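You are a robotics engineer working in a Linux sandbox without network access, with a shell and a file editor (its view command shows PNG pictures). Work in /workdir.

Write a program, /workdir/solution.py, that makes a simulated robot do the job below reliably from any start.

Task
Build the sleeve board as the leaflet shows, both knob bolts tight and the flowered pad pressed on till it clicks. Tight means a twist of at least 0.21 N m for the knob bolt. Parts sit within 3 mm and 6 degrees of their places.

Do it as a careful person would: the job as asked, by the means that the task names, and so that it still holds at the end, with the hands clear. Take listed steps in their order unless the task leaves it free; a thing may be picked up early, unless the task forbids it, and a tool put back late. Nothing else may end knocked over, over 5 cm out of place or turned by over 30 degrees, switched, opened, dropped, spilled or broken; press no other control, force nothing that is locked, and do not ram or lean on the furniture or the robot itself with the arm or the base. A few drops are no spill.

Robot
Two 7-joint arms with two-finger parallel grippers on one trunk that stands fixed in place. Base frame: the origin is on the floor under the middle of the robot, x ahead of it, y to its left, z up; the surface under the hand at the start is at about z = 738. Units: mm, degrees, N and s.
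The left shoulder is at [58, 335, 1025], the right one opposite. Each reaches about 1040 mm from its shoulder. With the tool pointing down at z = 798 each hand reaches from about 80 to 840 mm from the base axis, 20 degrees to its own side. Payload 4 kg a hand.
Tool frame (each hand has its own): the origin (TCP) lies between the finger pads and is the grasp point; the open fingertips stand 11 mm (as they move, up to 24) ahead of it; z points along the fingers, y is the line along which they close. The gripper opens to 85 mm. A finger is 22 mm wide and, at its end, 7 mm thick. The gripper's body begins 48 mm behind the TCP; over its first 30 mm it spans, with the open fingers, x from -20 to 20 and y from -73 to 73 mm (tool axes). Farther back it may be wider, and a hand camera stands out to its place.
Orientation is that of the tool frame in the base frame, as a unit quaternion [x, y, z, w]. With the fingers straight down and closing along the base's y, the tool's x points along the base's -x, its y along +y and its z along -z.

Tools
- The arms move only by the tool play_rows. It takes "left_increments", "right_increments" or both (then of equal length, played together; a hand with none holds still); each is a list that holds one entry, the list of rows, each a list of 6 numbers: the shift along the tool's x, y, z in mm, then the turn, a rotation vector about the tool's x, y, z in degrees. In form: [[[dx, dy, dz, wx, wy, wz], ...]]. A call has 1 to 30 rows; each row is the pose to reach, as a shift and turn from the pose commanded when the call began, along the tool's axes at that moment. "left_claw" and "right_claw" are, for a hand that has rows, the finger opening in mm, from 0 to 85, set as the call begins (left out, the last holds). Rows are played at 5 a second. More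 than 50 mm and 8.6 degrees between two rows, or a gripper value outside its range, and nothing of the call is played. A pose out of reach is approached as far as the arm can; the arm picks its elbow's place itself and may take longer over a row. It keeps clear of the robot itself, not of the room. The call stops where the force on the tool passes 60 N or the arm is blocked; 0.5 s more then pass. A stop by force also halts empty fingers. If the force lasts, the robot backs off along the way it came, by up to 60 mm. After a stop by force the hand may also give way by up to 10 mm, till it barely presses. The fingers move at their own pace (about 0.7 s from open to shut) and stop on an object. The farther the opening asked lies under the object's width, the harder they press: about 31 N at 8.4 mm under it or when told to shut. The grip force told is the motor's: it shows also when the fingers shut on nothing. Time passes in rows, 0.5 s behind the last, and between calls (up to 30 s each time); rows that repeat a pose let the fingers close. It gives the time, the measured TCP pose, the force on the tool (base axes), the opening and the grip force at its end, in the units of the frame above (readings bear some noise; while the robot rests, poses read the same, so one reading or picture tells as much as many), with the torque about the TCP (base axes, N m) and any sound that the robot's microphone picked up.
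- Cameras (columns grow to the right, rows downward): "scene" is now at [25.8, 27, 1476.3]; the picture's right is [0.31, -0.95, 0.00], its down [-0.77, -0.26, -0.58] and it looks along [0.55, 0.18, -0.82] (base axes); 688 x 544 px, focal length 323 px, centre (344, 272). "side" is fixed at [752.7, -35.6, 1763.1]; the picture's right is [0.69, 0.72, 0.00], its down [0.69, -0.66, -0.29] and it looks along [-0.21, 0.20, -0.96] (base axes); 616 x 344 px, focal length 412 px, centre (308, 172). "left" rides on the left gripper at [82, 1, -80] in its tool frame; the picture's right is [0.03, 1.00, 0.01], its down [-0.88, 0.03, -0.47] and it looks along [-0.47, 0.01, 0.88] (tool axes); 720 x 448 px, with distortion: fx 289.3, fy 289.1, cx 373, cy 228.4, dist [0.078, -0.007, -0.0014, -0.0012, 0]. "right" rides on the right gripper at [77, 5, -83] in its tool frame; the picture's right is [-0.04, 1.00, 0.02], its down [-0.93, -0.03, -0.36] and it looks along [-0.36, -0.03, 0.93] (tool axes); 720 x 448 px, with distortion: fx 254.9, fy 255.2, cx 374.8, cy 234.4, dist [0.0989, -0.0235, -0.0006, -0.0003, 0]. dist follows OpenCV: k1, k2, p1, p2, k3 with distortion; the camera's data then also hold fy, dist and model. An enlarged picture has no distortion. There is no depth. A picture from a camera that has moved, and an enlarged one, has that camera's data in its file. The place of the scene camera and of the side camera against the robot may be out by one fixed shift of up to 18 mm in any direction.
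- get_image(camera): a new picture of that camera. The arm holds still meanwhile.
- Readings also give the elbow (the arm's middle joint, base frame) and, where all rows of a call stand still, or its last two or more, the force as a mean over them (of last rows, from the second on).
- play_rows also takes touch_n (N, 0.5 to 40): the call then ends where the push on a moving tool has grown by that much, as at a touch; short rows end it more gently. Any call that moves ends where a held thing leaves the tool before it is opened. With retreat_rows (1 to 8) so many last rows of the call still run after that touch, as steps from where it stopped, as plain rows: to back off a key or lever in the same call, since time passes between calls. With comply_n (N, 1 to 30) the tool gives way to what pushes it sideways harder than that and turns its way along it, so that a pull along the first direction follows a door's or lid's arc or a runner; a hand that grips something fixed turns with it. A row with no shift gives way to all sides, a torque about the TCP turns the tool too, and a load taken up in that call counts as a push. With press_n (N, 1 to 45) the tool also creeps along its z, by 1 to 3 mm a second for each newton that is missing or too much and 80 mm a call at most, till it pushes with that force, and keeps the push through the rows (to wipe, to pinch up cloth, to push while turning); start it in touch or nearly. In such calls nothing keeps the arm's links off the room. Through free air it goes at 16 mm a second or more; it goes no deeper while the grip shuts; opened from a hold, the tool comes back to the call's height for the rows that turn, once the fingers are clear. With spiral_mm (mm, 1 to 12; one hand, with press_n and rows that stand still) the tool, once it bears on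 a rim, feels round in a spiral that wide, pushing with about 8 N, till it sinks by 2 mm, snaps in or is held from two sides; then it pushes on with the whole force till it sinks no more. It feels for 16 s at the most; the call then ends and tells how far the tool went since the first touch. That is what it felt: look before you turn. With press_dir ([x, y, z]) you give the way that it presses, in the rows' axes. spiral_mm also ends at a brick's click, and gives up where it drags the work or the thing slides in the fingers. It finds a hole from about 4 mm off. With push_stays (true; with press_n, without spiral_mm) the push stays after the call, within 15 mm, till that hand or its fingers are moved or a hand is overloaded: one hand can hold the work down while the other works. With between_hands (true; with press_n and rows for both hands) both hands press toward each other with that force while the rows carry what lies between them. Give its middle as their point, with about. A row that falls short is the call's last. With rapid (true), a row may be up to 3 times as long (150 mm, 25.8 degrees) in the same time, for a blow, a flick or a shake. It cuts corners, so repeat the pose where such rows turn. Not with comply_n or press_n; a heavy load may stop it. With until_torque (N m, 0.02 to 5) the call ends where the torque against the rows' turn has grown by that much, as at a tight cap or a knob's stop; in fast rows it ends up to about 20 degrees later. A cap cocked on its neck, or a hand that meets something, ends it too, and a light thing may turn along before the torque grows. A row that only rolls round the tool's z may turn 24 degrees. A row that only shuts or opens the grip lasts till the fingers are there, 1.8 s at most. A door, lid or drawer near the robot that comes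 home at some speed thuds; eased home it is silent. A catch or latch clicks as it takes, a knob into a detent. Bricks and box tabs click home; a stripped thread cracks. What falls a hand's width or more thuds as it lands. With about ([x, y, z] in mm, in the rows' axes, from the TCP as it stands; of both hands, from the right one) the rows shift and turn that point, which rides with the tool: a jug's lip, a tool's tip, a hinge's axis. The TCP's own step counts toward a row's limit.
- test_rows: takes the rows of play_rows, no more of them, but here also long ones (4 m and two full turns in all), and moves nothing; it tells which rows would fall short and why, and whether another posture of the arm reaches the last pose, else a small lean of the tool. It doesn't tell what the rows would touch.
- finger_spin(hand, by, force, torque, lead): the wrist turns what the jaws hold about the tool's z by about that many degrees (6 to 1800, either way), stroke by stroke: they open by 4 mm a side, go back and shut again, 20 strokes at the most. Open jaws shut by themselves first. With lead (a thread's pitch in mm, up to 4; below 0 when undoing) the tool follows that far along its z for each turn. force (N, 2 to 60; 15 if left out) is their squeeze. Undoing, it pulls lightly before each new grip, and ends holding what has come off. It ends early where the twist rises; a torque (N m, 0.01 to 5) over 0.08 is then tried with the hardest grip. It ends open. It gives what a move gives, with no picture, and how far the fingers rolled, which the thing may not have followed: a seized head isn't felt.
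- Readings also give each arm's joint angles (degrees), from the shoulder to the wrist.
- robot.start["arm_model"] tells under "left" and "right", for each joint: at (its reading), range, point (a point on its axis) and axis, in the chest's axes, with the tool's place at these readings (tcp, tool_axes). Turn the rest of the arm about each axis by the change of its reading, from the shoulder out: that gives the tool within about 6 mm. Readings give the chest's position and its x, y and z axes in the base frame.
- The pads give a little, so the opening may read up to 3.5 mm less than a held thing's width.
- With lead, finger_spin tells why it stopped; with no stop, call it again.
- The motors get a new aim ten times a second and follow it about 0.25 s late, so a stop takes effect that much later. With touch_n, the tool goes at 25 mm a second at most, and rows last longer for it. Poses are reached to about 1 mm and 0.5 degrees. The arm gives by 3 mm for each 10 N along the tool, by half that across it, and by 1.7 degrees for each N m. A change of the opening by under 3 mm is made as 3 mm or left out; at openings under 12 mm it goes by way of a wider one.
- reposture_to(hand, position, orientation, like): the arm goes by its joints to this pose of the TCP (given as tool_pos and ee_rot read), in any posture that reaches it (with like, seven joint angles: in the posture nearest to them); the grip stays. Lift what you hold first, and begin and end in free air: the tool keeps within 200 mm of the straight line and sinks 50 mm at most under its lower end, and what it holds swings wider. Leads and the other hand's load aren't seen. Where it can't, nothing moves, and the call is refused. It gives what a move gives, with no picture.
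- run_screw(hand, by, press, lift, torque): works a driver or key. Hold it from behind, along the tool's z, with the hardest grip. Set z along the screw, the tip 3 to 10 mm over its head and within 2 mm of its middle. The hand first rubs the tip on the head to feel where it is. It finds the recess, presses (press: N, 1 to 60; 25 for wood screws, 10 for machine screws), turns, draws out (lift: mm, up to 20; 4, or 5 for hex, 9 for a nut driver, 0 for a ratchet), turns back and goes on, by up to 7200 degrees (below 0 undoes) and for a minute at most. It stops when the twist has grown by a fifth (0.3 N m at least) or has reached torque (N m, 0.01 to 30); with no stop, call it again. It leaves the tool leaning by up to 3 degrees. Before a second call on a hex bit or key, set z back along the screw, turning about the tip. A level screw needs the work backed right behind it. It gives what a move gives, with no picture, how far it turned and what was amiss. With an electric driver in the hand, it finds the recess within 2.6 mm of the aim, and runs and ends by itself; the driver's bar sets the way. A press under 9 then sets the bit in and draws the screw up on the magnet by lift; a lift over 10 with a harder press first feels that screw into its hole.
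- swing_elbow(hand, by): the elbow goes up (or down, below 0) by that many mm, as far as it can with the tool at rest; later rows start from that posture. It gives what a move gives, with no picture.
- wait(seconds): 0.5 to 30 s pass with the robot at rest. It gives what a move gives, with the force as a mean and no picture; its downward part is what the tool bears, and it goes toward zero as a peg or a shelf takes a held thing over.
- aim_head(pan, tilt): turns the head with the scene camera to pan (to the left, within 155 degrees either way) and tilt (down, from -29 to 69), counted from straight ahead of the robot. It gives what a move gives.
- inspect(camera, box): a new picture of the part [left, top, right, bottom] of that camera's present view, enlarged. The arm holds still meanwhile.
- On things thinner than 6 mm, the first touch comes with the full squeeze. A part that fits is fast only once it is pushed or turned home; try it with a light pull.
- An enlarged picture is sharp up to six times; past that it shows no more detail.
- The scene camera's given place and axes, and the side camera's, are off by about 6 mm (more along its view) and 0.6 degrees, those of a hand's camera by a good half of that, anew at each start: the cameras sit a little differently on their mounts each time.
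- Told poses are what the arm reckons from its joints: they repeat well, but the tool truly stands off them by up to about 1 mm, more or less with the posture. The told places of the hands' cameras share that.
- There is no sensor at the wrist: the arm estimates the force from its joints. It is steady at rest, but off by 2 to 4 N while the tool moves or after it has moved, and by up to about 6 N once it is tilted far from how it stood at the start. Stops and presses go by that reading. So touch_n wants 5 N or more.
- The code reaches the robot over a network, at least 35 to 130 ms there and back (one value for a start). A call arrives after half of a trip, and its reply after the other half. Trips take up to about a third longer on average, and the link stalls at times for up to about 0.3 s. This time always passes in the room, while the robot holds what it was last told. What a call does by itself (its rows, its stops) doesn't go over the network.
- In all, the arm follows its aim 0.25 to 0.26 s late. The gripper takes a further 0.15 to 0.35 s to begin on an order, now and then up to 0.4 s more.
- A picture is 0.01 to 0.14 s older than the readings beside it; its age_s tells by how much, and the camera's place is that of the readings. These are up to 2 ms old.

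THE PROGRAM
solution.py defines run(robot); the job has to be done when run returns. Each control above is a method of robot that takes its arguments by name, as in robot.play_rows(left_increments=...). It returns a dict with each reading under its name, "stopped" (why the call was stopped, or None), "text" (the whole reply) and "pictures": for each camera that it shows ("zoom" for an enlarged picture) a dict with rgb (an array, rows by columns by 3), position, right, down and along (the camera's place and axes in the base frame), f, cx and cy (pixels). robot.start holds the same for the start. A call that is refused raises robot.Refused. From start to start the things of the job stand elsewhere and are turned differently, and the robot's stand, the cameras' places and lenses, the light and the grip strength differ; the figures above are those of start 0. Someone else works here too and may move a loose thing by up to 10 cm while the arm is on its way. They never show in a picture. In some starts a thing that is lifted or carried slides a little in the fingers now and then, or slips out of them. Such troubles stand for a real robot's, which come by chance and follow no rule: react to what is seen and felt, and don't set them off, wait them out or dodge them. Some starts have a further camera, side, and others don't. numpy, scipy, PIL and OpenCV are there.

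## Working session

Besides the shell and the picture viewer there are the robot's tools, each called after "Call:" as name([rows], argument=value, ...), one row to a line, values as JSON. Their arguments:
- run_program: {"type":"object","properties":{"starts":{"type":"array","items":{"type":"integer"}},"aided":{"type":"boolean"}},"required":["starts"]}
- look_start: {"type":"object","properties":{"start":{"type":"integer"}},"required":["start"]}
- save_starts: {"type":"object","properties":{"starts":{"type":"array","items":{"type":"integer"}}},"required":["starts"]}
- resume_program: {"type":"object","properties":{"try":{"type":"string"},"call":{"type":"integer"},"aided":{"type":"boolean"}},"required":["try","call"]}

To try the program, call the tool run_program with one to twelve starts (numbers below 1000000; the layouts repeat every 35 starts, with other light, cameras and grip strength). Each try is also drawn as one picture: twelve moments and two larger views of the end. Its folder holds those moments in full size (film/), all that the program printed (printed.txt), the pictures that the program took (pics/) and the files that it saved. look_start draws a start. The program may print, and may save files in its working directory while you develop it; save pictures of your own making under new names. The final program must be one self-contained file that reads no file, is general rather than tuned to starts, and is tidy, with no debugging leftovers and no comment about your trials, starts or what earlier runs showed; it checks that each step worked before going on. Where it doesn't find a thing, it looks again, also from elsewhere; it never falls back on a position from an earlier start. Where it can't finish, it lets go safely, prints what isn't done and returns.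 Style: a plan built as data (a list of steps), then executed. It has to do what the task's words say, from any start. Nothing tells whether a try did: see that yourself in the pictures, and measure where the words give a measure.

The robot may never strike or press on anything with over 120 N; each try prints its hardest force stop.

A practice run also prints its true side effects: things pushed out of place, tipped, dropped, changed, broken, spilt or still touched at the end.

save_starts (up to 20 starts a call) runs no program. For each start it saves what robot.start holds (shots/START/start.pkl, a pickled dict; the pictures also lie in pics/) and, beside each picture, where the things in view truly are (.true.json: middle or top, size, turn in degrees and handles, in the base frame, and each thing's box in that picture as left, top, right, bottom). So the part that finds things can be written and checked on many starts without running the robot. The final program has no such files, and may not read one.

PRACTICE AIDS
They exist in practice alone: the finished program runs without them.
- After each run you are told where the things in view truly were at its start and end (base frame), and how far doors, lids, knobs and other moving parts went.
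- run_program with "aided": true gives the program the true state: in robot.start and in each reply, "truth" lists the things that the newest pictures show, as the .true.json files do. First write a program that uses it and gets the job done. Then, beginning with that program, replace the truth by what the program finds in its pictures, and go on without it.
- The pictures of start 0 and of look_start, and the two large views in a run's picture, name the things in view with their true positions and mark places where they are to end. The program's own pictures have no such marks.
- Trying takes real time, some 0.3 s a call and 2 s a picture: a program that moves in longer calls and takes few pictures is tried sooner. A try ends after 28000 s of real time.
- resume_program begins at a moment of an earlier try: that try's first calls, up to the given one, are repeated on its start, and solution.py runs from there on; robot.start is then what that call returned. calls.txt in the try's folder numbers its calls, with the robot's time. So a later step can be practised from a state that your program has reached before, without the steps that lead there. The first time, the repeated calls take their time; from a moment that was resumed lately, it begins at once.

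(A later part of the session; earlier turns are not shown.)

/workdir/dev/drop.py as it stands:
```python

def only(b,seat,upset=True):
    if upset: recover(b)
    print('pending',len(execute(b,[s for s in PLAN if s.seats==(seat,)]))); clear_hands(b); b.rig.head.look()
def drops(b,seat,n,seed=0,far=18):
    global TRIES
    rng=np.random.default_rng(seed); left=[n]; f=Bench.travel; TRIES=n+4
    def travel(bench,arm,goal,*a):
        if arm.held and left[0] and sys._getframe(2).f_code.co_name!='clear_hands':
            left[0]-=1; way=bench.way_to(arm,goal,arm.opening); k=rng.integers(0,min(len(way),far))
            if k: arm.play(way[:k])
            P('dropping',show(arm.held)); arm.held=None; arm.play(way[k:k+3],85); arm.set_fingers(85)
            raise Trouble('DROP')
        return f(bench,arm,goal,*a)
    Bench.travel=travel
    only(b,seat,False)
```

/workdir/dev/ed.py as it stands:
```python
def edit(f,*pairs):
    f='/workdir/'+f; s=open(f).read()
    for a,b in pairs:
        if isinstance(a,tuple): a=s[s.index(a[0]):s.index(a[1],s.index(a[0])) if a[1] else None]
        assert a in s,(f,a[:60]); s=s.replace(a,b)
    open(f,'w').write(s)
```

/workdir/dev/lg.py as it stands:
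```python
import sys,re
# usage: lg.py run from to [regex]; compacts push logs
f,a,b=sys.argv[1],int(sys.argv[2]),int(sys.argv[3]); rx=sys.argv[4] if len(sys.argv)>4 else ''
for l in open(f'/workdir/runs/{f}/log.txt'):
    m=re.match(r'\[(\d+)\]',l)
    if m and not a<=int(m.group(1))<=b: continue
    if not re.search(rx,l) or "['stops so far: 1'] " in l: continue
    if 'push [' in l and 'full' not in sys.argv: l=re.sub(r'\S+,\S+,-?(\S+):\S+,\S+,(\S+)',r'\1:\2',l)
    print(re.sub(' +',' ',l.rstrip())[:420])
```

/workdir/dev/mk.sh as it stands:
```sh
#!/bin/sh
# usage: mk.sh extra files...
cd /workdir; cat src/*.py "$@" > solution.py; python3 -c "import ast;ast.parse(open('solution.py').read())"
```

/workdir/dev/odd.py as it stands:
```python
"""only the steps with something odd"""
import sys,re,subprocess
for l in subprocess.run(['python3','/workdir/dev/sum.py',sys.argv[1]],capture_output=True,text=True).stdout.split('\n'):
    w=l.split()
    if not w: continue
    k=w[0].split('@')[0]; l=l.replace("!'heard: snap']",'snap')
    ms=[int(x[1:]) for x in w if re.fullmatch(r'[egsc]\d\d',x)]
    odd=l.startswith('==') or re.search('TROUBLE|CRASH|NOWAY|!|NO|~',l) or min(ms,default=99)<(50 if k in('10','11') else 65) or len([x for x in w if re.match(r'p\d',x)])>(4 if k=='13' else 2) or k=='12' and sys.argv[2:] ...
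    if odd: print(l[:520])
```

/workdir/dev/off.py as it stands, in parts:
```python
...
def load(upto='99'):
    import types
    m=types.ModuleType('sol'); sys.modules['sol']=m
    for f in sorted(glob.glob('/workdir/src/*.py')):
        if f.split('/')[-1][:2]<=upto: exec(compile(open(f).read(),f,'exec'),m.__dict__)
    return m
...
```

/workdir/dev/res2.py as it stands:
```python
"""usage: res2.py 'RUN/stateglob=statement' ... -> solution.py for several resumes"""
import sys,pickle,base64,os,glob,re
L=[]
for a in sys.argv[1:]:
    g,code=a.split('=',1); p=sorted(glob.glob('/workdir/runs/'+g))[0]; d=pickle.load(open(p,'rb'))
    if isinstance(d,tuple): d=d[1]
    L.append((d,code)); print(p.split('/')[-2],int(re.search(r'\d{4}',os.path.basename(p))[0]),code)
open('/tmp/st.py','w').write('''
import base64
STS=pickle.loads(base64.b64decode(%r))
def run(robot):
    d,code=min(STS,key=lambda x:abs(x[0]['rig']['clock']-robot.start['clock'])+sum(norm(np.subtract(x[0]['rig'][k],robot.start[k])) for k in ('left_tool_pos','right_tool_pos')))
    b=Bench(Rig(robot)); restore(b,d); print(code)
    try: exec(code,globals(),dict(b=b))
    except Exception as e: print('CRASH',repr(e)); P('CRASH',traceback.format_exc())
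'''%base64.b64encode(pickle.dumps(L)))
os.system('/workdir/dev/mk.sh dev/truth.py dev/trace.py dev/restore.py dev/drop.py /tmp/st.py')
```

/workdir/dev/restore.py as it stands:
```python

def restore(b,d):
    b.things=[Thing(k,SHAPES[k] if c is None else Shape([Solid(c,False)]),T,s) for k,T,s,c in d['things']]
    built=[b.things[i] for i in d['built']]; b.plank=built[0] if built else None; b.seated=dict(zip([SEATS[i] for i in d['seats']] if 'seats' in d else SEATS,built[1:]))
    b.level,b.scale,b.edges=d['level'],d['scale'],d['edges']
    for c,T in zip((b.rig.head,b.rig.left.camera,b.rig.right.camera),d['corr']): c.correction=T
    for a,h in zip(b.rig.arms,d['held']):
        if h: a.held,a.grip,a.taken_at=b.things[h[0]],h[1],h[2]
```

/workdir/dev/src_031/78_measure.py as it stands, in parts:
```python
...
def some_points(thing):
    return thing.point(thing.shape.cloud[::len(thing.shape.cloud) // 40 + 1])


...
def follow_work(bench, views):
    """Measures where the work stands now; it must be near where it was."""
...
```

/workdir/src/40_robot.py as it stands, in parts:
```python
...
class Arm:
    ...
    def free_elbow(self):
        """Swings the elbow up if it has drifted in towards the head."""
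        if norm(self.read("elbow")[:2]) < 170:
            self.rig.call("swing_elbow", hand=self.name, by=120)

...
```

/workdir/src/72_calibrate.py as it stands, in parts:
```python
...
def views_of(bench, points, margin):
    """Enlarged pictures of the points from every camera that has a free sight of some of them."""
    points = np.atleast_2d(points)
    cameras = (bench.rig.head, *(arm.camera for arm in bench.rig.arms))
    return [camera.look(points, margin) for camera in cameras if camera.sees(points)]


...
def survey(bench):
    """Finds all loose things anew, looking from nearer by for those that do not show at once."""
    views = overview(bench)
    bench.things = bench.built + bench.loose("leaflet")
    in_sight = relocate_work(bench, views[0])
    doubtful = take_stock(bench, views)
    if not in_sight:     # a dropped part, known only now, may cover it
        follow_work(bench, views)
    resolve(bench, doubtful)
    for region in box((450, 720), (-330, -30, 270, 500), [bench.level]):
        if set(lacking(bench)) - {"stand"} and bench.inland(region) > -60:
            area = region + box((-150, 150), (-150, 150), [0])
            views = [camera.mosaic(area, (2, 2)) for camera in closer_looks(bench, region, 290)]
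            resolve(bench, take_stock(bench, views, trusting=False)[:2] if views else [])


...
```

View /tmp/o.png

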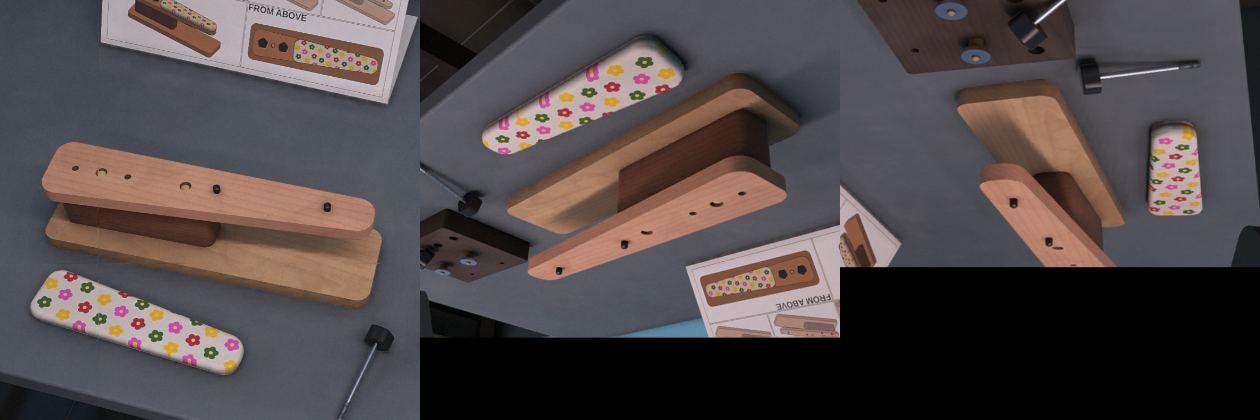

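```bash
cd /workdir; sed -i 's/^        follow_work(bench, views)\n    resolve//' src/72_calibrate.py; cat > /tmp/e.py <<'EOF'
import sys; sys.path.insert(0,'/workdir/dev')
from ed import edit
edit('src/72_calibrate.py',
('''        follow_work(bench, views)
    resolve''','''        follow_work(bench, views_of(bench, some_points(bench.plank), 60))
    resolve'''))
EOF
python3 /tmp/e.py; python3 - <<'EOF'
import pickle,glob
for p in sorted(glob.glob('/workdir/runs/047_start194/v*.pkl'))+['/workdir/runs/031_start194/v0090.pkl']:
    d=pickle.load(open(p,'rb'))[1]['rig']; print(p[-22:],d['right_elbow'],d['right_joint angles'],d['right_tool_pos'])
EOF
dev/py dev/lg.py 031_start194 60 100 | cut -c1-200
```

```text
047_start194/v0007.pkl [434.0, -268.1, 1208.0] [10.7, 63.5, 55.2, 59.5, -48.7, 77.8, 5.7] [684.1, -443.0, 826.4]
047_start194/v0017.pkl [244.0, 0.2, 1209.9] [62.2, 63.2, 57.1, 66.2, -50.8, 74.7, -37.2] [541.9, 54.2, 813.4]
047_start194/v0020.pkl [242.9, 6.0, 1200.9] [62.7, 64.6, 56.8, 66.5, -50.8, 73.0, -37.7] [541.6, 55.2, 797.2]
047_start194/v0033.pkl [235.9, 2.0, 1215.1] [63.4, 62.4, 58.0, 66.4, -49.7, 74.6, -38.2] [540.7, 55.2, 823.3]
031_start194/v0090.pkl [106.2, -4.1, 1287.0] [83.6, 50.7, 68.0, 106.0, -53.5, 63.1, -24.4] [382.2, -26.9, 829.8]
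[76] rod 0.89 washer[ 569.4 -340. 773.7] y-0.0 t1.8
[76] rod 0.72 washer[ 586.2 -404.1 773.8] y-0.1 t5.8
[76] rod 0.30 washer[228.6 540.8 732.8] y0.1 t3.9
[76] rod 0.81 dowel[ 683.8 -443.2 750.4] y0.0 t0.4
[76] rod 0.82 dowel[349.7 -84.6 750.9] y0.0 t1.1
[76] rod 0.78 dowel[ 573.7 -253.2 750.7] y0.0 t1.5
[76] rod 0.78 dowel[383. -26.7 768.7] y-0.0 t2.8
[76] rod 0.77 bolt[ 451.4 -160.2 741.4] y-74.4 t82.6
[76] rod 0.56 bolt[ 433.7 -304.2 746.1] y91.9 t89.7
[76] rod 0.31 bolt[976.9 328.1 739.7] y-93.4 t81.8
[76] stock board[683.7 65.7 742.4] y-67.6 t0.1 riser[436.7 278.5 759.7] y150.7 t0.1 stand[ 577.1 -372.1 751.1] y-75.6 t0.2 pad[387.9 63.1 739.9] y-92.7 t0.0 leaflet[917.4 45.1 878.8] y16.2 t0.0 washer
[82] locate washer[ 585. -402.9 772.6] y-0.8 t0.0 m0.89 0.93 0.88 0.85
[87] locate bolt[ 439.1 -302. 740.6] y98.5 t82.2 m0.75 0.62 0.90 0.71
[87] STEP 2 press the first dowel into the plank cpu 58
[90] locate dowel[383.1 -26.7 767.4] y-3.0 t0.0 m0.96 0.95 0.97
[97] picked dowel right cost 0.0 lean 0 open 11.2 of 11.4 F 33.9
```

```bash
cd /workdir; python3 dev/res2.py '042_start193/t0104*=only(b,BOARD)' '031_start194/v0090*=a=b.rig.right; print(a.tool[:3,3],a.read("elbow"),a.joints); a.free_elbow(); print(a.tool[:3,3],a.read("elbow"),a.joints, b.rig.state["text"][:600]); b.rig.call("swing_elbow",hand="right",by=120); print(a.tool[:3,3],a.read("elbow"),a.joints, b.rig.state["text"][:300]); b.rest(a); print(a.joints,a.watch_joints)'
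```

```text
042_start193 104 only(b,BOARD)
031_start194 90 a=b.rig.right; print(a.tool[:3,3],a.read("elbow"),a.joints); a.free_elbow(); print(a.tool[:3,3],a.read("elbow"),a.joints, b.rig.state["text"][:600]); b.rig.call("swing_elbow",hand="right",by=120); print(a.tool[:3,3],a.read("elbow"),a.joints, b.rig.state["text"][:300]); b.rest(a); print(a.joints,a.watch_joints)
```

Call:
resume_program(try="042_start193", call=487)

```text
start 193: the program ran to its end; ended at 809 s after 89 calls; force stops 0; side effects: none; picture: runs/048_start193/film.png
truly, at the start (base frame, mm): base plank middle [554.0, 152.0, 750.0], turned -98.0 degrees; riser block middle [668.0, 439.0, 771.0], turned 94.0 degrees; tapered board middle [688.0, 87.0, 753.0], turned -88.0 degrees; dowel middle [336.0, 76.0, 761.0], turned 130.0 degrees; dowel middle [390.0, -132.0, 761.0], turned 25.0 degrees; dowel middle [358.0, -259.0, 761.0], turned 63.0 degrees; dowel middle [589.0, -191.0, 761.0], turned 156.0 degrees; washer middle [488.0, -159.0, 784.0], turned -102.0 degrees; washer middle [474.0, -227.0, 784.0], turned -107.0 degrees; flowered pad middle [435.0, 215.0, 750.0], turned -106.0 degrees; knob bolt middle [393.0, -189.0, 767.0], turned -154.0 degrees; knob bolt middle [396.0, -21.0, 751.0], turned 159.0 degrees; hardware stand middle [481.0, -193.0, 765.0], turned -102.0 degrees
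truly, at the end (base frame, mm): base plank middle [554.0, 152.0, 750.0], turned -99.0 degrees; riser block middle [566.0, 232.0, 788.0], turned -98.0 degrees; tapered board middle [554.0, 151.0, 830.0], turned -98.0 degrees; dowel middle [571.0, 269.0, 811.0], turned 38.0 degrees; dowel middle [558.0, 176.0, 811.0], turned 157.0 degrees; washer middle [488.0, -159.0, 784.0], turned -102.0 degrees; washer middle [474.0, -227.0, 784.0], turned -107.0 degrees; flowered pad middle [435.0, 215.0, 750.0], turned -106.0 degrees; knob bolt middle [393.0, -189.0, 767.0], turned -155.0 degrees; knob bolt middle [395.0, -23.0, 751.0], turned -147.0 degrees
only(b,BOARD)
pending 0
```

Call:
resume_program(try="031_start194", call=90)

```text
start 194: the program ran to its end; ended at 178 s after 7 calls; force stops 0; side effects: none; picture: runs/049_start194/film.png
truly, at the start (base frame, mm): base plank middle [550.0, -59.0, 740.0], turned -86.0 degrees; riser block middle [436.0, 278.0, 760.0], turned 151.0 degrees; tapered board middle [683.0, 66.0, 743.0], turned -67.0 degrees; dowel middle [350.0, -84.0, 751.0], turned 4.0 degrees; dowel middle [683.0, -442.0, 751.0], turned 140.0 degrees; dowel middle [574.0, -253.0, 751.0], turned 82.0 degrees; dowel middle [383.0, -27.0, 768.0], turned 129.0 degrees; washer middle [569.0, -339.0, 773.0], turned -50.0 degrees; washer middle [585.0, -403.0, 773.0], turned -79.0 degrees; flowered pad middle [387.0, 63.0, 740.0], turned -93.0 degrees; knob bolt middle [439.0, -302.0, 741.0], turned -16.0 degrees; knob bolt middle [452.0, -160.0, 741.0], turned 174.0 degrees; hardware stand middle [577.0, -371.0, 755.0], turned -76.0 degrees
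truly, at the end (base frame, mm): base plank middle [550.0, -59.0, 740.0], turned -86.0 degrees; riser block middle [436.0, 278.0, 760.0], turned 151.0 degrees; tapered board middle [683.0, 66.0, 743.0], turned -67.0 degrees; dowel middle [350.0, -84.0, 751.0], turned 4.0 degrees; dowel middle [683.0, -442.0, 751.0], turned 140.0 degrees; dowel middle [574.0, -253.0, 751.0], turned 82.0 degrees; dowel middle [383.0, -27.0, 768.0], turned 129.0 degrees; washer middle [569.0, -339.0, 773.0], turned -50.0 degrees; washer middle [585.0, -403.0, 773.0], turned -79.0 degrees; flowered pad middle [387.0, 63.0, 740.0], turned -93.0 degrees; knob bolt middle [439.0, -302.0, 741.0], turned -16.0 degrees; knob bolt middle [452.0, -160.0, 741.0], turned 174.0 degrees
a=b.rig.right; print(a.tool[:3,3],a.read("elbow"),a.joints); a.free_elbow(); print(a.tool[:3,3],a.read("elbow"),a.joints, b.rig.state["text"][:600]); b.rig.call("swing_elbow",hand="right",by=120); print(a.tool[:3,3],a.read("elbow"),a.joints, b.rig.state["text"][:300]); b.rest(a); print(a.joints,a.watch_joints)
[382.2 -26.9 829.8] [ 105.9   -4.  1287. ] [ 83.6  50.7  68.  106.1 -53.5  63.1 -24.4]
[382.4 -26.9 829.9] [ 205.1 -141.1 1372.1] [ 53.8  34.2  15.7 105.  -13.   42.7 -60.9] clock: 170.6
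left_tool_pos: [279.5, 559.9, 1080.5]
left_ee_rot: [0.458, 0.843, -0.133, 0.25]
left_ft_force: [1.3, 0.7, -0.4]
left_torque: [-0.12, 0.31, -0.24]
left_opening: 85.3
left_gripper_force: 0.1
left_joint angles: [-33.1, 15.4, 49.4, 96.4, -32.3, 100.0, -37.0]
left_elbow: [153.1, 400.1, 1429.0]
right_tool_pos: [382.4, -26.9, 829.9]
right_ee_rot: [0.966, -0.257, -0.001, 0.0]
right_ft_force: [1.0, -0.5, -0.1]
right_torque: [0.14, 0.04, 0.04]
right_opening: 60.3
right_gripper_force: 0.1
right_joint angles: [53.8, 34.2, 15.7, 105.0, -13.0, 42.7, -60.9]
right_elbow: [205.1, -141.1, 1372.1]
r
[382.2 -27.  829.7] [ 205.1 -141.1 1372.1] [ 53.8  34.2  15.8 105.  -13.1  42.7 -60.8] clock: 171.5
left_tool_pos: [279.5, 559.8, 1080.6]
left_ee_rot: [0.458, 0.843, -0.133, 0.25]
left_ft_force: [1.2, 0.7, -0.5]
left_torque: [-0.13, 0.31, -0.24]
left_opening: 85.3
left_gripper_force: 0.0
left_joint angles: [-33.1, 15.4, 49.4, 96.4, -32.3, 100.0, -37.0]
left_elbow: [153.1, 400.1, 1429.
[-44.   14.   34.7  95.6 -30.1  98.1 -40.8] [-43.75  13.79  34.86  95.84 -30.13  97.87 -40.9 ]
```

```bash
cd /workdir; sed -i 's/\[:2\]) < 170:/[:2]) < 200:/' src/40_robot.py; python3 dev/smoke.py 4 | tail -5; grep -c CRASH /tmp/smoke/log.txt; dev/mk.sh dev/truth.py dev/trace.py; rm -rf dev/src_050; cp -r src dev/src_050
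```

```text
The sleeve board is built.
0
```

Call:
run_program(starts=[196,197,198,199,200,202,203,205,207,208,209])

```text
start 196: the program ran to its end; ended at 1556 s after 866 calls; force stops 0; side effects: none; picture: runs/050_start196/film.png
truly, at the start (base frame, mm): base plank middle [485.0, -8.0, 750.0], turned -98.0 degrees; riser block middle [481.0, 331.0, 771.0], turned -164.0 degrees; tapered board middle [628.0, 31.0, 753.0], turned -95.0 degrees; dowel middle [326.0, -59.0, 761.0], turned -88.0 degrees; dowel middle [361.0, -184.0, 761.0], turned 131.0 degrees; dowel middle [406.0, -23.0, 761.0], turned 66.0 degrees; dowel middle [458.0, -433.0, 761.0], turned -173.0 degrees; washer middle [395.0, -272.0, 785.0], turned 129.0 degrees; washer middle [413.0, -338.0, 785.0], turned 118.0 degrees; flowered pad middle [346.0, 137.0, 750.0], turned -100.0 degrees; knob bolt middle [718.0, 69.0, 751.0], turned 100.0 degrees; knob bolt middle [646.0, -299.0, 751.0], turned -132.0 degrees; hardware stand middle [404.0, -305.0, 765.0], turned -74.0 degrees
truly, at the end (base frame, mm): base plank middle [486.0, -3.0, 750.0], turned -98.0 degrees; riser block middle [497.0, 78.0, 789.0], turned -98.0 degrees; tapered board middle [486.0, -3.0, 830.0], turned -98.0 degrees; dowel middle [502.0, 113.0, 812.0], turned -88.0 degrees; dowel middle [489.0, 21.0, 765.0], turned 129.0 degrees; dowel middle [489.0, 21.0, 812.0], turned 65.0 degrees; washer middle [499.0, 85.0, 836.0], turned 129.0 degrees; washer middle [507.0, 144.0, 836.0], turned 147.0 degrees; flowered pad middle [478.0, -62.0, 843.0], turned -98.0 degrees; knob bolt middle [498.0, 85.0, 801.0], turned 29.0 degrees; knob bolt middle [507.0, 143.0, 800.0], turned -109.0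 degrees; hardware stand middle [404.0, -305.0, 765.0], turned -74.0 degrees
The sleeve board is built.

start 197: the program ran to its end; ended at 1490 s after 791 calls; force stops 0; side effects: none; picture: runs/050_start197/film.png
truly, at the start (base frame, mm): base plank middle [420.0, 186.0, 755.0], turned -87.0 degrees; riser block middle [315.0, 508.0, 775.0], turned 33.0 degrees; tapered board middle [587.0, 285.0, 758.0], turned -72.0 degrees; dowel middle [401.0, 92.0, 783.0], turned -28.0 degrees; dowel middle [373.0, 193.0, 783.0], turned -72.0 degrees; dowel middle [520.0, -270.0, 766.0], turned -170.0 degrees; dowel middle [412.0, -44.0, 766.0], turned -158.0 degrees; washer middle [483.0, -129.0, 788.0], turned 115.0 degrees; washer middle [489.0, -197.0, 788.0], turned 75.0 degrees; flowered pad middle [312.0, -44.0, 755.0], turned -82.0 degrees; knob bolt middle [507.0, -45.0, 756.0], turned -72.0 degrees; knob bolt middle [376.0, -226.0, 756.0], turned -120.0 degrees; hardware stand middle [486.0, -163.0, 769.0], turned -85.0 degrees; leaflet middle [793.0, 117.0, 871.0], turned -76.0 degrees
truly, at the end (base frame, mm): base plank middle [422.0, 187.0, 755.0], turned -88.0 degrees; riser block middle [420.0, 267.0, 793.0], turned -87.0 degrees; tapered board middle [424.0, 188.0, 833.0], turned -87.0 degrees; dowel middle [422.0, 211.0, 769.0], turned -42.0 degrees; dowel middle [418.0, 303.0, 769.0], turned -73.0 degrees; dowel middle [423.0, 211.0, 815.0], turned -132.0 degrees; washer middle [416.0, 332.0, 838.0], turned 120.0 degrees; washer middle [419.0, 274.0, 838.0], turned 85.0 degrees; flowered pad middle [427.0, 130.0, 846.0], turned -87.0 degrees; knob bolt middle [419.0, 274.0, 804.0], turned -64.0 degrees; knob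 bolt middle [416.0, 332.0, 804.0], turned 79.0 degrees
The sleeve board is built.

start 198: the program ran to its end; ended at 1498 s after 801 calls; force stops 0; side effects: none; picture: runs/050_start198/film.png
truly, at the start (base frame, mm): base plank middle [487.0, 236.0, 755.0], turned -86.0 degrees; riser block middle [498.0, 536.0, 775.0], turned -138.0 degrees; tapered board middle [622.0, 245.0, 757.0], turned 85.0 degrees; dowel middle [404.0, -31.0, 765.0], turned -41.0 degrees; dowel middle [516.0, 2.0, 765.0], turned -161.0 degrees; dowel middle [400.0, -62.0, 765.0], turned 146.0 degrees; dowel middle [622.0, -105.0, 765.0], turned 20.0 degrees; washer middle [505.0, -103.0, 788.0], turned -99.0 degrees; washer middle [508.0, -170.0, 788.0], turned 104.0 degrees; flowered pad middle [346.0, 221.0, 755.0], turned -86.0 degrees; knob bolt middle [625.0, 11.0, 755.0], turned -163.0 degrees; knob bolt middle [727.0, -74.0, 755.0], turned 144.0 degrees; hardware stand middle [506.0, -136.0, 769.0], turned -88.0 degrees; leaflet middle [820.0, 249.0, 869.0], turned -94.0 degrees
truly, at the end (base frame, mm): base plank middle [487.0, 236.0, 755.0], turned -86.0 degrees; riser block middle [482.0, 315.0, 792.0], turned -86.0 degrees; tapered board middle [488.0, 235.0, 833.0], turned -86.0 degrees; dowel middle [480.0, 351.0, 769.0], turned -161.0 degrees; washer middle [477.0, 380.0, 838.0], turned -102.0 degrees; washer middle [481.0, 322.0, 838.0], turned 104.0 degrees; flowered pad middle [492.0, 177.0, 845.0], turned -86.0 degrees; knob bolt middle [477.0, 380.0, 804.0], turned 176.0 degrees; knob bolt middle [481.0, 322.0, 804.0], turned 163.0 degrees
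The sleeve board is built.

start 199: the program ran to its end; ended at 1441 s after 826 calls; force stops 0; side effects: none; picture: runs/050_start199/film.png
truly, at the start (base frame, mm): base plank middle [500.0, 161.0, 752.0], turned -102.0 degrees; riser block middle [393.0, 173.0, 772.0], turned 77.0 degrees; tapered board middle [638.0, 362.0, 755.0], turned 100.0 degrees; dowel middle [398.0, 15.0, 762.0], turned 136.0 degrees; dowel middle [386.0, -132.0, 762.0], turned 141.0 degrees; dowel middle [381.0, 477.0, 779.0], turned -175.0 degrees; dowel middle [447.0, -257.0, 762.0], turned -68.0 degrees; washer middle [579.0, -149.0, 784.0], turned 68.0 degrees; washer middle [572.0, -214.0, 784.0], turned 65.0 degrees; flowered pad middle [434.0, 461.0, 752.0], turned 150.0 degrees; knob bolt middle [353.0, -207.0, 753.0], turned -164.0 degrees; knob bolt middle [632.0, 54.0, 753.0], turned -114.0 degrees; hardware stand middle [576.0, -182.0, 766.0], turned -96.0 degrees
truly, at the end (base frame, mm): base plank middle [497.0, 160.0, 752.0], turned -103.0 degrees; riser block middle [514.0, 234.0, 788.0], turned -102.0 degrees; tapered board middle [498.0, 159.0, 827.0], turned -102.0 degrees; dowel middle [521.0, 267.0, 810.0], turned 148.0 degrees; dowel middle [502.0, 182.0, 766.0], turned 123.0 degrees; dowel middle [521.0, 267.0, 766.0], turned -176.0 degrees; washer middle [526.0, 295.0, 832.0], turned 73.0 degrees; washer middle [515.0, 241.0, 832.0], turned 63.0 degrees; flowered pad middle [486.0, 105.0, 839.0], turned -102.0 degrees; knob bolt middle [527.0, 295.0, 799.0], turned -176.0 degrees; knob bolt middle [515.0, 241.0, 799.0], turned -162.0 degrees
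The sleeve board is built.

start 200: the program ran to its end; ended at 1392 s after 782 calls; force stops 0; side effects: none; picture: runs/050_start200/film.png
truly, at the start (base frame, mm): base plank middle [490.0, 180.0, 755.0], turned -72.0 degrees; riser block middle [437.0, 422.0, 775.0], turned 35.0 degrees; tapered board middle [397.0, 74.0, 758.0], turned -75.0 degrees; dowel middle [473.0, 212.0, 783.0], turned 56.0 degrees; dowel middle [679.0, -35.0, 765.0], turned 174.0 degrees; dowel middle [550.0, -45.0, 765.0], turned 143.0 degrees; dowel middle [691.0, -197.0, 765.0], turned -99.0 degrees; washer middle [549.0, -129.0, 788.0], turned -119.0 degrees; washer middle [533.0, -196.0, 788.0], turned 94.0 degrees; flowered pad middle [650.0, 234.0, 755.0], turned 100.0 degrees; knob bolt middle [404.0, -134.0, 755.0], turned -92.0 degrees; knob bolt middle [670.0, -278.0, 755.0], turned -79.0 degrees; hardware stand middle [541.0, -162.0, 769.0], turned -103.0 degrees; leaflet middle [853.0, 237.0, 887.0], turned -77.0 degrees
truly, at the end (base frame, mm): base plank middle [488.0, 182.0, 755.0], turned -72.0 degrees; riser block middle [463.0, 259.0, 793.0], turned -72.0 degrees; tapered board middle [488.0, 182.0, 834.0], turned -72.0 degrees; dowel middle [452.0, 293.0, 769.0], turned 46.0 degrees; dowel middle [452.0, 293.0, 815.0], turned 178.0 degrees; dowel middle [481.0, 205.0, 769.0], turned 144.0 degrees; dowel middle [481.0, 205.0, 815.0], turned -70.0 degrees; washer middle [443.0, 321.0, 839.0], turned -116.0 degrees; washer middle [462.0, 265.0, 839.0], turned 93.0 degrees; flowered pad middle [506.0, 126.0, 846.0], turned -72.0 degrees; knob bolt middle [443.0, 321.0, 804.0], turned -116.0 degrees; knob bolt middle [461.0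, 265.0, 804.0], turned -151.0 degrees
The sleeve board is built.

start 202: the program ran to its end; ended at 1332 s after 779 calls; force stops 0; side effects: none; picture: runs/050_start202/film.png
truly, at the start (base frame, mm): base plank middle [532.0, 138.0, 744.0], turned -103.0 degrees; riser block middle [601.0, 445.0, 764.0], turned -14.0 degrees; tapered board middle [694.0, 141.0, 746.0], turned -102.0 degrees; dowel middle [462.0, 156.0, 754.0], turned 50.0 degrees; dowel middle [513.0, -327.0, 754.0], turned -91.0 degrees; dowel middle [552.0, -249.0, 754.0], turned -60.0 degrees; dowel middle [359.0, -42.0, 772.0], turned -105.0 degrees; washer middle [488.0, -139.0, 777.0], turned -106.0 degrees; washer middle [465.0, -202.0, 777.0], turned 54.0 degrees; flowered pad middle [370.0, 54.0, 744.0], turned -91.0 degrees; knob bolt middle [346.0, -173.0, 744.0], turned -116.0 degrees; knob bolt middle [637.0, -154.0, 744.0], turned 55.0 degrees; hardware stand middle [476.0, -170.0, 758.0], turned -109.0 degrees; leaflet middle [883.0, 59.0, 877.0], turned -99.0 degrees
truly, at the end (base frame, mm): base plank middle [532.0, 140.0, 744.0], turned -102.0 degrees; riser block middle [549.0, 218.0, 781.0], turned -103.0 degrees; tapered board middle [532.0, 139.0, 822.0], turned -103.0 degrees; dowel middle [537.0, 163.0, 758.0], turned 52.0 degrees; dowel middle [537.0, 163.0, 803.0], turned -64.0 degrees; dowel middle [557.0, 253.0, 804.0], turned -32.0 degrees; dowel middle [557.0, 252.0, 758.0], turned -105.0 degrees; washer middle [563.0, 281.0, 827.0], turned -107.0 degrees; washer middle [551.0, 224.0, 827.0], turned 54.0 degrees; flowered pad middle [520.0, 83.0, 834.0], turned -102.0 degrees; knob bolt middle [563.0, 281.0, 793.0],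 turned -157.0 degrees; knob bolt middle [550.0, 224.0, 793.0], turned -105.0 degrees
The sleeve board is built.

start 203: the program ran to its end; ended at 875 s after 484 calls; force stops 0; side effects: none; picture: runs/050_start203/film.png
truly, at the start (base frame, mm): base plank middle [626.0, 13.0, 744.0], turned -65.0 degrees; riser block middle [467.0, 120.0, 764.0], turned -85.0 degrees; tapered board middle [717.0, 82.0, 747.0], turned -71.0 degrees; dowel middle [469.0, 324.0, 771.0], turned 174.0 degrees; dowel middle [807.0, -261.0, 754.0], turned -123.0 degrees; dowel middle [790.0, -162.0, 754.0], turned -23.0 degrees; washer middle [618.0, -277.0, 776.0], turned -41.0 degrees; washer middle [654.0, -331.0, 776.0], turned -67.0 degrees; flowered pad middle [518.0, 321.0, 744.0], turned 24.0 degrees; knob bolt middle [501.0, -79.0, 745.0], turned 177.0 degrees; knob bolt middle [535.0, -151.0, 745.0], turned -175.0 degrees; hardware stand middle [636.0, -303.0, 758.0], turned -57.0 degrees
truly, at the end (base frame, mm): base plank middle [626.0, 10.0, 744.0], turned -64.0 degrees; riser block middle [593.0, 80.0, 781.0], turned -64.0 degrees; tapered board middle [717.0, 82.0, 747.0], turned -71.0 degrees; dowel middle [578.0, 111.0, 758.0], turned 160.0 degrees; dowel middle [616.0, 31.0, 758.0], turned -135.0 degrees; dowel middle [578.0, 111.0, 802.0], turned -22.0 degrees; dowel middle [709.0, -358.0, 754.0], turned 129.0 degrees; washer middle [618.0, -277.0, 776.0], turned -41.0 degrees; washer middle [654.0, -331.0, 776.0], turned -67.0 degrees; flowered pad middle [518.0, 321.0, 744.0], turned 24.0 degrees; knob bolt middle [501.0, -79.0, 745.0], turned 177.0 degrees; knob bolt middle [535.0, -151.0, 745.0], turned -175.0 degrees
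press the second dowel into the riser: no hand can take the dowel as it lies
press the second dowel into the riser: no hand can take the dowel as it lies
press the second dowel into the riser: no hand can take the dowel as it lies
press the second dowel into the riser: no hand can take the dowel as it lies
press the second dowel into the riser: no hand can take the dowel as it lies
press the second dowel into the riser: no hand can take the dowel as it lies
press the second dowel into the riser: no hand can take the dowel as it lies
Not done: press the second dowel into the riser; set the board on the dowels; lay the first washer on its hole; lay the second washer on its hole; put the first knob bolt in; put the second knob bolt in; tighten both knob bolts; press the pad on till it clicks

start 205: the program ran to its end; ended at 1398 s after 820 calls; force stops 0; side effects: none; picture: runs/050_start205/film.png
truly, at the start (base frame, mm): base plank middle [627.0, 54.0, 754.0], turned -102.0 degrees; riser block middle [780.0, 267.0, 773.0], turned -102.0 degrees; tapered board middle [785.0, -242.0, 756.0], turned 83.0 degrees; dowel middle [799.0, -36.0, 764.0], turned 47.0 degrees; dowel middle [503.0, -90.0, 764.0], turned 32.0 degrees; dowel middle [680.0, -124.0, 764.0], turned -5.0 degrees; dowel middle [682.0, -43.0, 764.0], turned -5.0 degrees; washer middle [594.0, -197.0, 786.0], turned 60.0 degrees; washer middle [592.0, -261.0, 786.0], turned 87.0 degrees; flowered pad middle [489.0, 68.0, 754.0], turned -84.0 degrees; knob bolt middle [428.0, -173.0, 754.0], turned 104.0 degrees; knob bolt middle [446.0, -323.0, 754.0], turned 93.0 degrees; hardware stand middle [593.0, -229.0, 768.0], turned -93.0 degrees
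truly, at the end (base frame, mm): base plank middle [627.0, 57.0, 754.0], turned -102.0 degrees; riser block middle [643.0, 131.0, 790.0], turned -102.0 degrees; tapered board middle [627.0, 56.0, 829.0], turned -102.0 degrees; dowel middle [631.0, 79.0, 811.0], turned 33.0 degrees; dowel middle [649.0, 165.0, 768.0], turned 33.0 degrees; dowel middle [650.0, 165.0, 811.0], turned -5.0 degrees; washer middle [656.0, 192.0, 834.0], turned 67.0 degrees; washer middle [644.0, 138.0, 834.0], turned -139.0 degrees; flowered pad middle [615.0, 2.0, 841.0], turned -103.0 degrees; knob bolt middle [644.0, 138.0, 801.0], turned 157.0 degrees; knob bolt middle [655.0, 192.0, 801.0], turned 137.0 degrees
The sleeve board is built.

start 207: the program ran to its end; ended at 1577 s after 942 calls; force stops 0; side effects: none; picture: runs/050_start207/film.png
truly, at the start (base frame, mm): base plank middle [444.0, 137.0, 744.0], turned -83.0 degrees; riser block middle [607.0, 406.0, 764.0], turned -172.0 degrees; tapered board middle [566.0, 100.0, 747.0], turned -92.0 degrees; dowel middle [507.0, -301.0, 755.0], turned 78.0 degrees; dowel middle [484.0, 148.0, 772.0], turned -17.0 degrees; dowel middle [262.0, -20.0, 755.0], turned 116.0 degrees; dowel middle [396.0, -84.0, 755.0], turned -19.0 degrees; washer middle [416.0, -173.0, 777.0], turned 96.0 degrees; washer middle [399.0, -237.0, 777.0], turned 92.0 degrees; flowered pad middle [292.0, 183.0, 744.0], turned -93.0 degrees; knob bolt middle [260.0, -215.0, 745.0], turned 131.0 degrees; knob bolt middle [561.0, -143.0, 745.0], turned 104.0 degrees; hardware stand middle [407.0, -205.0, 759.0], turned -105.0 degrees; leaflet middle [792.0, 101.0, 862.0], turned -99.0 degrees
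truly, at the end (base frame, mm): base plank middle [447.0, 141.0, 744.0], turned -83.0 degrees; riser block middle [437.0, 220.0, 782.0], turned -83.0 degrees; tapered board middle [447.0, 142.0, 822.0], turned -83.0 degrees; dowel middle [433.0, 256.0, 804.0], turned 142.0 degrees; dowel middle [433.0, 255.0, 759.0], turned -17.0 degrees; dowel middle [444.0, 165.0, 759.0], turned -10.0 degrees; washer middle [430.0, 284.0, 827.0], turned 99.0 degrees; washer middle [437.0, 227.0, 827.0], turned 152.0 degrees; flowered pad middle [454.0, 85.0, 834.0], turned -83.0 degrees; knob bolt middle [437.0, 226.0, 793.0], turned -155.0 degrees; knob bolt middle [430.0, 283.0, 793.0], turned 56.0 degrees
The sleeve board is built.

start 208: the program ran to its end; ended at 1344 s after 779 calls; force stops 0; side effects: none; picture: runs/050_start208/film.png
truly, at the start (base frame, mm): base plank middle [519.0, 66.0, 744.0], turned -82.0 degrees; riser block middle [497.0, 443.0, 764.0], turned 72.0 degrees; tapered board middle [641.0, 276.0, 746.0], turned -71.0 degrees; dowel middle [563.0, -63.0, 772.0], turned 137.0 degrees; dowel middle [351.0, -71.0, 754.0], turned 161.0 degrees; dowel middle [453.0, -42.0, 754.0], turned -25.0 degrees; washer middle [466.0, -210.0, 778.0], turned 76.0 degrees; washer middle [467.0, -280.0, 778.0], turned -96.0 degrees; flowered pad middle [379.0, 93.0, 744.0], turned -74.0 degrees; knob bolt middle [686.0, -215.0, 744.0], turned -16.0 degrees; knob bolt middle [652.0, -70.0, 744.0], turned 126.0 degrees; hardware stand middle [466.0, -245.0, 758.0], turned -90.0 degrees; leaflet middle [879.0, 18.0, 875.0], turned -96.0 degrees
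truly, at the end (base frame, mm): base plank middle [517.0, 69.0, 744.0], turned -82.0 degrees; riser block middle [506.0, 150.0, 782.0], turned -82.0 degrees; tapered board middle [518.0, 69.0, 824.0], turned -82.0 degrees; dowel middle [500.0, 187.0, 758.0], turned 144.0 degrees; dowel middle [514.0, 93.0, 758.0], turned -12.0 degrees; washer middle [497.0, 216.0, 829.0], turned 78.0 degrees; washer middle [505.0, 157.0, 829.0], turned -89.0 degrees; flowered pad middle [526.0, 10.0, 837.0], turned -82.0 degrees; knob bolt middle [496.0, 216.0, 794.0], turned -168.0 degrees; knob bolt middle [504.0, 157.0, 794.0], turned -76.0 degrees
The sleeve board is built.

start 209: the program ran to its end; ended at 1433 s after 838 calls; force stops 0; side effects: none; picture: runs/050_start209/film.png
truly, at the start (base frame, mm): base plank middle [585.0, -87.0, 755.0], turned -101.0 degrees; riser block middle [494.0, -43.0, 776.0], turned 73.0 degrees; tapered board middle [758.0, 13.0, 758.0], turned 84.0 degrees; dowel middle [614.0, -285.0, 766.0], turned 135.0 degrees; dowel middle [640.0, -493.0, 766.0], turned -119.0 degrees; dowel middle [475.0, -287.0, 766.0], turned -32.0 degrees; dowel middle [526.0, 258.0, 783.0], turned 5.0 degrees; washer middle [496.0, -381.0, 789.0], turned 68.0 degrees; washer middle [490.0, -449.0, 789.0], turned 100.0 degrees; flowered pad middle [571.0, 264.0, 755.0], turned -18.0 degrees; knob bolt middle [736.0, -432.0, 756.0], turned -28.0 degrees; knob bolt middle [509.0, -303.0, 756.0], turned 180.0 degrees; hardware stand middle [493.0, -415.0, 770.0], turned -95.0 degrees
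truly, at the end (base frame, mm): base plank middle [584.0, -83.0, 755.0], turned -102.0 degrees; riser block middle [602.0, -4.0, 793.0], turned -101.0 degrees; tapered board middle [586.0, -84.0, 834.0], turned -101.0 degrees; dowel middle [609.0, 31.0, 816.0], turned 5.0 degrees; washer middle [614.0, 60.0, 840.0], turned 69.0 degrees; washer middle [603.0, 3.0, 840.0], turned 107.0 degrees; flowered pad middle [575.0, -141.0, 847.0], turned -101.0 degrees; knob bolt middle [614.0, 61.0, 805.0], turned -96.0 degrees; knob bolt middle [602.0, 3.0, 805.0], turned -35.0 degrees; hardware stand middle [493.0, -415.0, 770.0], turned -95.0 degrees
The sleeve board is built.
```

```bash
cd /workdir; dev/py dev/odd.py 050 | cut -c1-300; dev/py dev/lg.py 050_start203 60 360 'picked|locate|stock|TROUBLE|STEP|nopick' | cut -c1-420
```

```text
== 050_start196
10@519 e82 ~bolR0.3/0 e71 bolR0.1/50 g80 g82 p5/4:-1N p78/77:0N s99 1.6,5.4
11@594 e67 ~bolL0.5/30 e72 bolR0.1/50 g80 g80 p5/5:0N p79/78:1N s93 1.8,5.4
12@680 s86 0.6,5.5 spin1030 s91 0.8,2.6 spin1030 s87 1.1,-0.2 spin26T spin60 s86 0.2,-0.1 s87 1.0,5.4 spin970 s87 0.5,2.8 spin1020 s85 0.9,0.1 spin393! s95 0.7,-0.5 spin2T spin60 s92 0.4,0.2
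== 050_start197
11@547 e83 ~bolL0.6/20 e79 bolL0.1/40 g74 g58 p6/6:2N p73/76:14N s88 1.1,10.8
== 050_start198
10@484 e79 ~bolR0.7/50 e63 bolL0.1/40 g80 g76 p4/5:3N p77/76:3N s92 3.9,5.6
11@556 e64 ~bolR0.2/30 e62 bolL0.1/40 g72 g70 p4/4:3N p76/76:3N s86 2.4,6.5
== 050_start199
3@142 ! ['left hand out of reach, approached as far as the arm c e96 dowL0.0/0 g88 g91 p10/9:3N s87 0.3,-0.1 p4/9:23N =-0.8
11@540 e73 bolL0.1/40 g81 g83 (d2) p3/5:14N p2/77:12N p1/76:12N p77/77:4N s90 2.1,6.0
12@643 s94 1.3,6.4 spin1030 s88 0.4,3.6 spin1030 s94 0.4,1.1 spin450! s98 0.3,-0.6 spin1T spin60 s94 0.4,-0.5 s97 0.2,5.9 spin830 s93 0.3,4.2 spin1030 s92 0.2,1.8 spin683T spin60 s97 0.6,-0.6
== 050_start200
11@556 e68 bolR1.0/40 [568]NOWAY right g76 g76 p4/4:2N p77/78:2N s76 1.3,4.6
== 050_start202
== 050_start203
4@175 e99 e99 risL0.0/0 g94 g93 p10/27:18N p4/18:19N s99 0.0,-0.3 p3/8:18N =-0.6
6@306 [306]TROUBLE no hand can take the dowel as it lies | press_in bring fetch 0.0 25.5 stock[] 0 s99 0.4,-0.5
6@335 [335]TROUBLE no hand can take the dowel as it lies | press_in bring fetch 84.7 85.0 stock[] 0 s99 0.4,-0.5
6@364 [364]TROUBLE no hand can take the dowel as it lies | press_in bring fetch 84.7 85.0 stock[] 0 s99 0.4,-0.5
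6@393 [393]TROUBLE no hand can take the dowel as it lies | press_in bring fetch 84.7 85.0 stock[] 0 s99 0.4,-0.5
6@422 [422]TROUBLE no hand can take the dowel as it lies | press_in bring fetch 84.7 85.0 stock[] 0 s99 0.5,-0.5
6@451 [451]TROUBLE no hand can take the dowel as it lies | press_in bring fetch 84.7 85.0 stock[] 0 s99 0.4,-0.5
6@480 [480]TROUBLE no hand can take the dowel as it lies | press_in bring fetch 84.7 85.0 [484]END cpu 362 pics 208
== 050_start205
7@365 e99 e99 ~boaR1.2/15 e97 e97 boaR0.6/15 g99 g99 p16/14:23N s98 0.0,13.2 p8/13:22N =-0.3
== 050_start207
11@550 e65 bolL2.3/30 g78 (d3) g77 p2/4:10N p1/78:11N p1/78:9N p1/78:11N p2/79:11N g76 g75 p3/5:11N p1/79:8N p1/79:11N p1/78:11N p0/78:8N g76 g83 (d4) p2/4:8N p1/78:8N p78/78:1N s92 2.2,5.7
13@825 e98 e98 padR0.6/0 g92 g92 p2/7:12N p0/6:13N p7/6:3N s93 1.7,1.6 snap p5/10:36N =-0.5 p4/10:20N =-0.4 p5/10:18N =-0.5
== 050_start208
== 050_start209
4@188 e96 e96 risL0.1/0 g91 g91 p28/28:0N s97 0.0,-0.1 p2/8:42N =0.8
11@594 e87 ~bolR0.9/8 e66 bolR0.1/40 g72 g74 p6/5:1N p77/77:1N s98 3.0,5.2
[77] stock board[716.7 82.5 746.9] y-70.9 t0.1 riser[467.1 120.7 763.9] y-84.8 t0.0 stand[ 636.9 -303.7 755.5] y-56.6 t0.1 pad[517.4 322.2 744.5] y23.7 t0.0 leaflet[898.5 148.6 883.4] y10.6 t0.0 washer[ 619. -276.8 776.6] y-0.0 t0.0 washer[ 655.9 -330.6 776.5] y0.0 t0.0 dowel[ 807.7 -261.1 754.6] y0.0 t0.0 dowel[ 790.2 -162.4 754.6] y-0.0 t0.0 dowel[ 710.1 -358. 754.6] y0.0 t0.0 dowel[468.8 325.8 771.7] y0.0 t0.0 bol
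[77] STEP 2 press the first dowel into the plank cpu 62
[81] locate dowel[469.3 324.1 771.7] y-1.0 t0.0 m0.92 0.73 0.94 1.00
[87] picked dowel left cost 0.0 lean 0 open 10.8 of 11.2 F 43.6
[123] STEP 3 press the second dowel into the plank cpu 65
[127] locate dowel[ 807. -260.7 754.6] y3.9 t0.0 m1.00 1.00 1.00
[132] picked dowel right cost 0.2 lean 15 open 11.2 of 11.2 F 44.0
[175] STEP 4 set the riser on the dowels cpu 68
[182] locate riser[467.1 120.6 763.8] y-84.9 t0.0 m1.00 1.00 1.00 0.99
[182] locate riser[467.1 120.6 763.8] y-84.9 t0.0 m1.00 1.00 1.00 0.99
[187] picked riser left cost 0.0 lean 0 open 40.9 of 40.8 F 43.8
[251] STEP 5 press the first dowel into the riser cpu 72
[256] locate dowel[ 789.6 -162. 754.6] y-8.0 t0.0 m0.99 0.98 1.00
[262] picked dowel right cost 0.2 lean 15 open 11.2 of 11.2 F 44.1
[306] STEP 6 press the second dowel into the riser cpu 77
[306] TROUBLE no hand can take the dowel as it lies | press_in bring fetch 0.0 25.5
[330] stock board[716.7 82.6 746.9] y-71.0 t0.1 stand[ 636.8 -303.6 755.5] y-56.6 t0.1 pad[517.5 322.2 744.5] y23.7 t0.1 washer[ 618.9 -276.6 776.6] y0.0 t0.0 washer[ 655.5 -330.5 776.5] y0.0 t0.0 dowel[ 710. -358.1 754.6] y0.0 t0.0 bolt[500.8 -78.7 745.2] y-3.9 t82.2 bolt[ 534.5 -150.4 745.1] y66.3 t82.2 | lacking [] 0
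[335] STEP 6 press the second dowel into the riser cpu 121
[335] TROUBLE no hand can take the dowel as it lies | press_in bring fetch 84.7 85.0
[359] stock board[716.7 82.6 746.9] y-71.0 t0.1 stand[ 636.8 -303.5 755.5] y-56.6 t0.1 pad[517.5 322.2 744.5] y23.7 t0.1 washer[ 618.9 -276.5 776.6] y-0.0 t0.0 washer[ 655.6 -330.2 776.5] y0.0 t0.0 dowel[ 710.3 -357.9 754.6] y-0.0 t0.0 bolt[500.3 -79.4 745.2] y-2.7 t82.2 bolt[ 534.5 -150.3 745.1] y66.1 t82.2 | lacking [] 0
```

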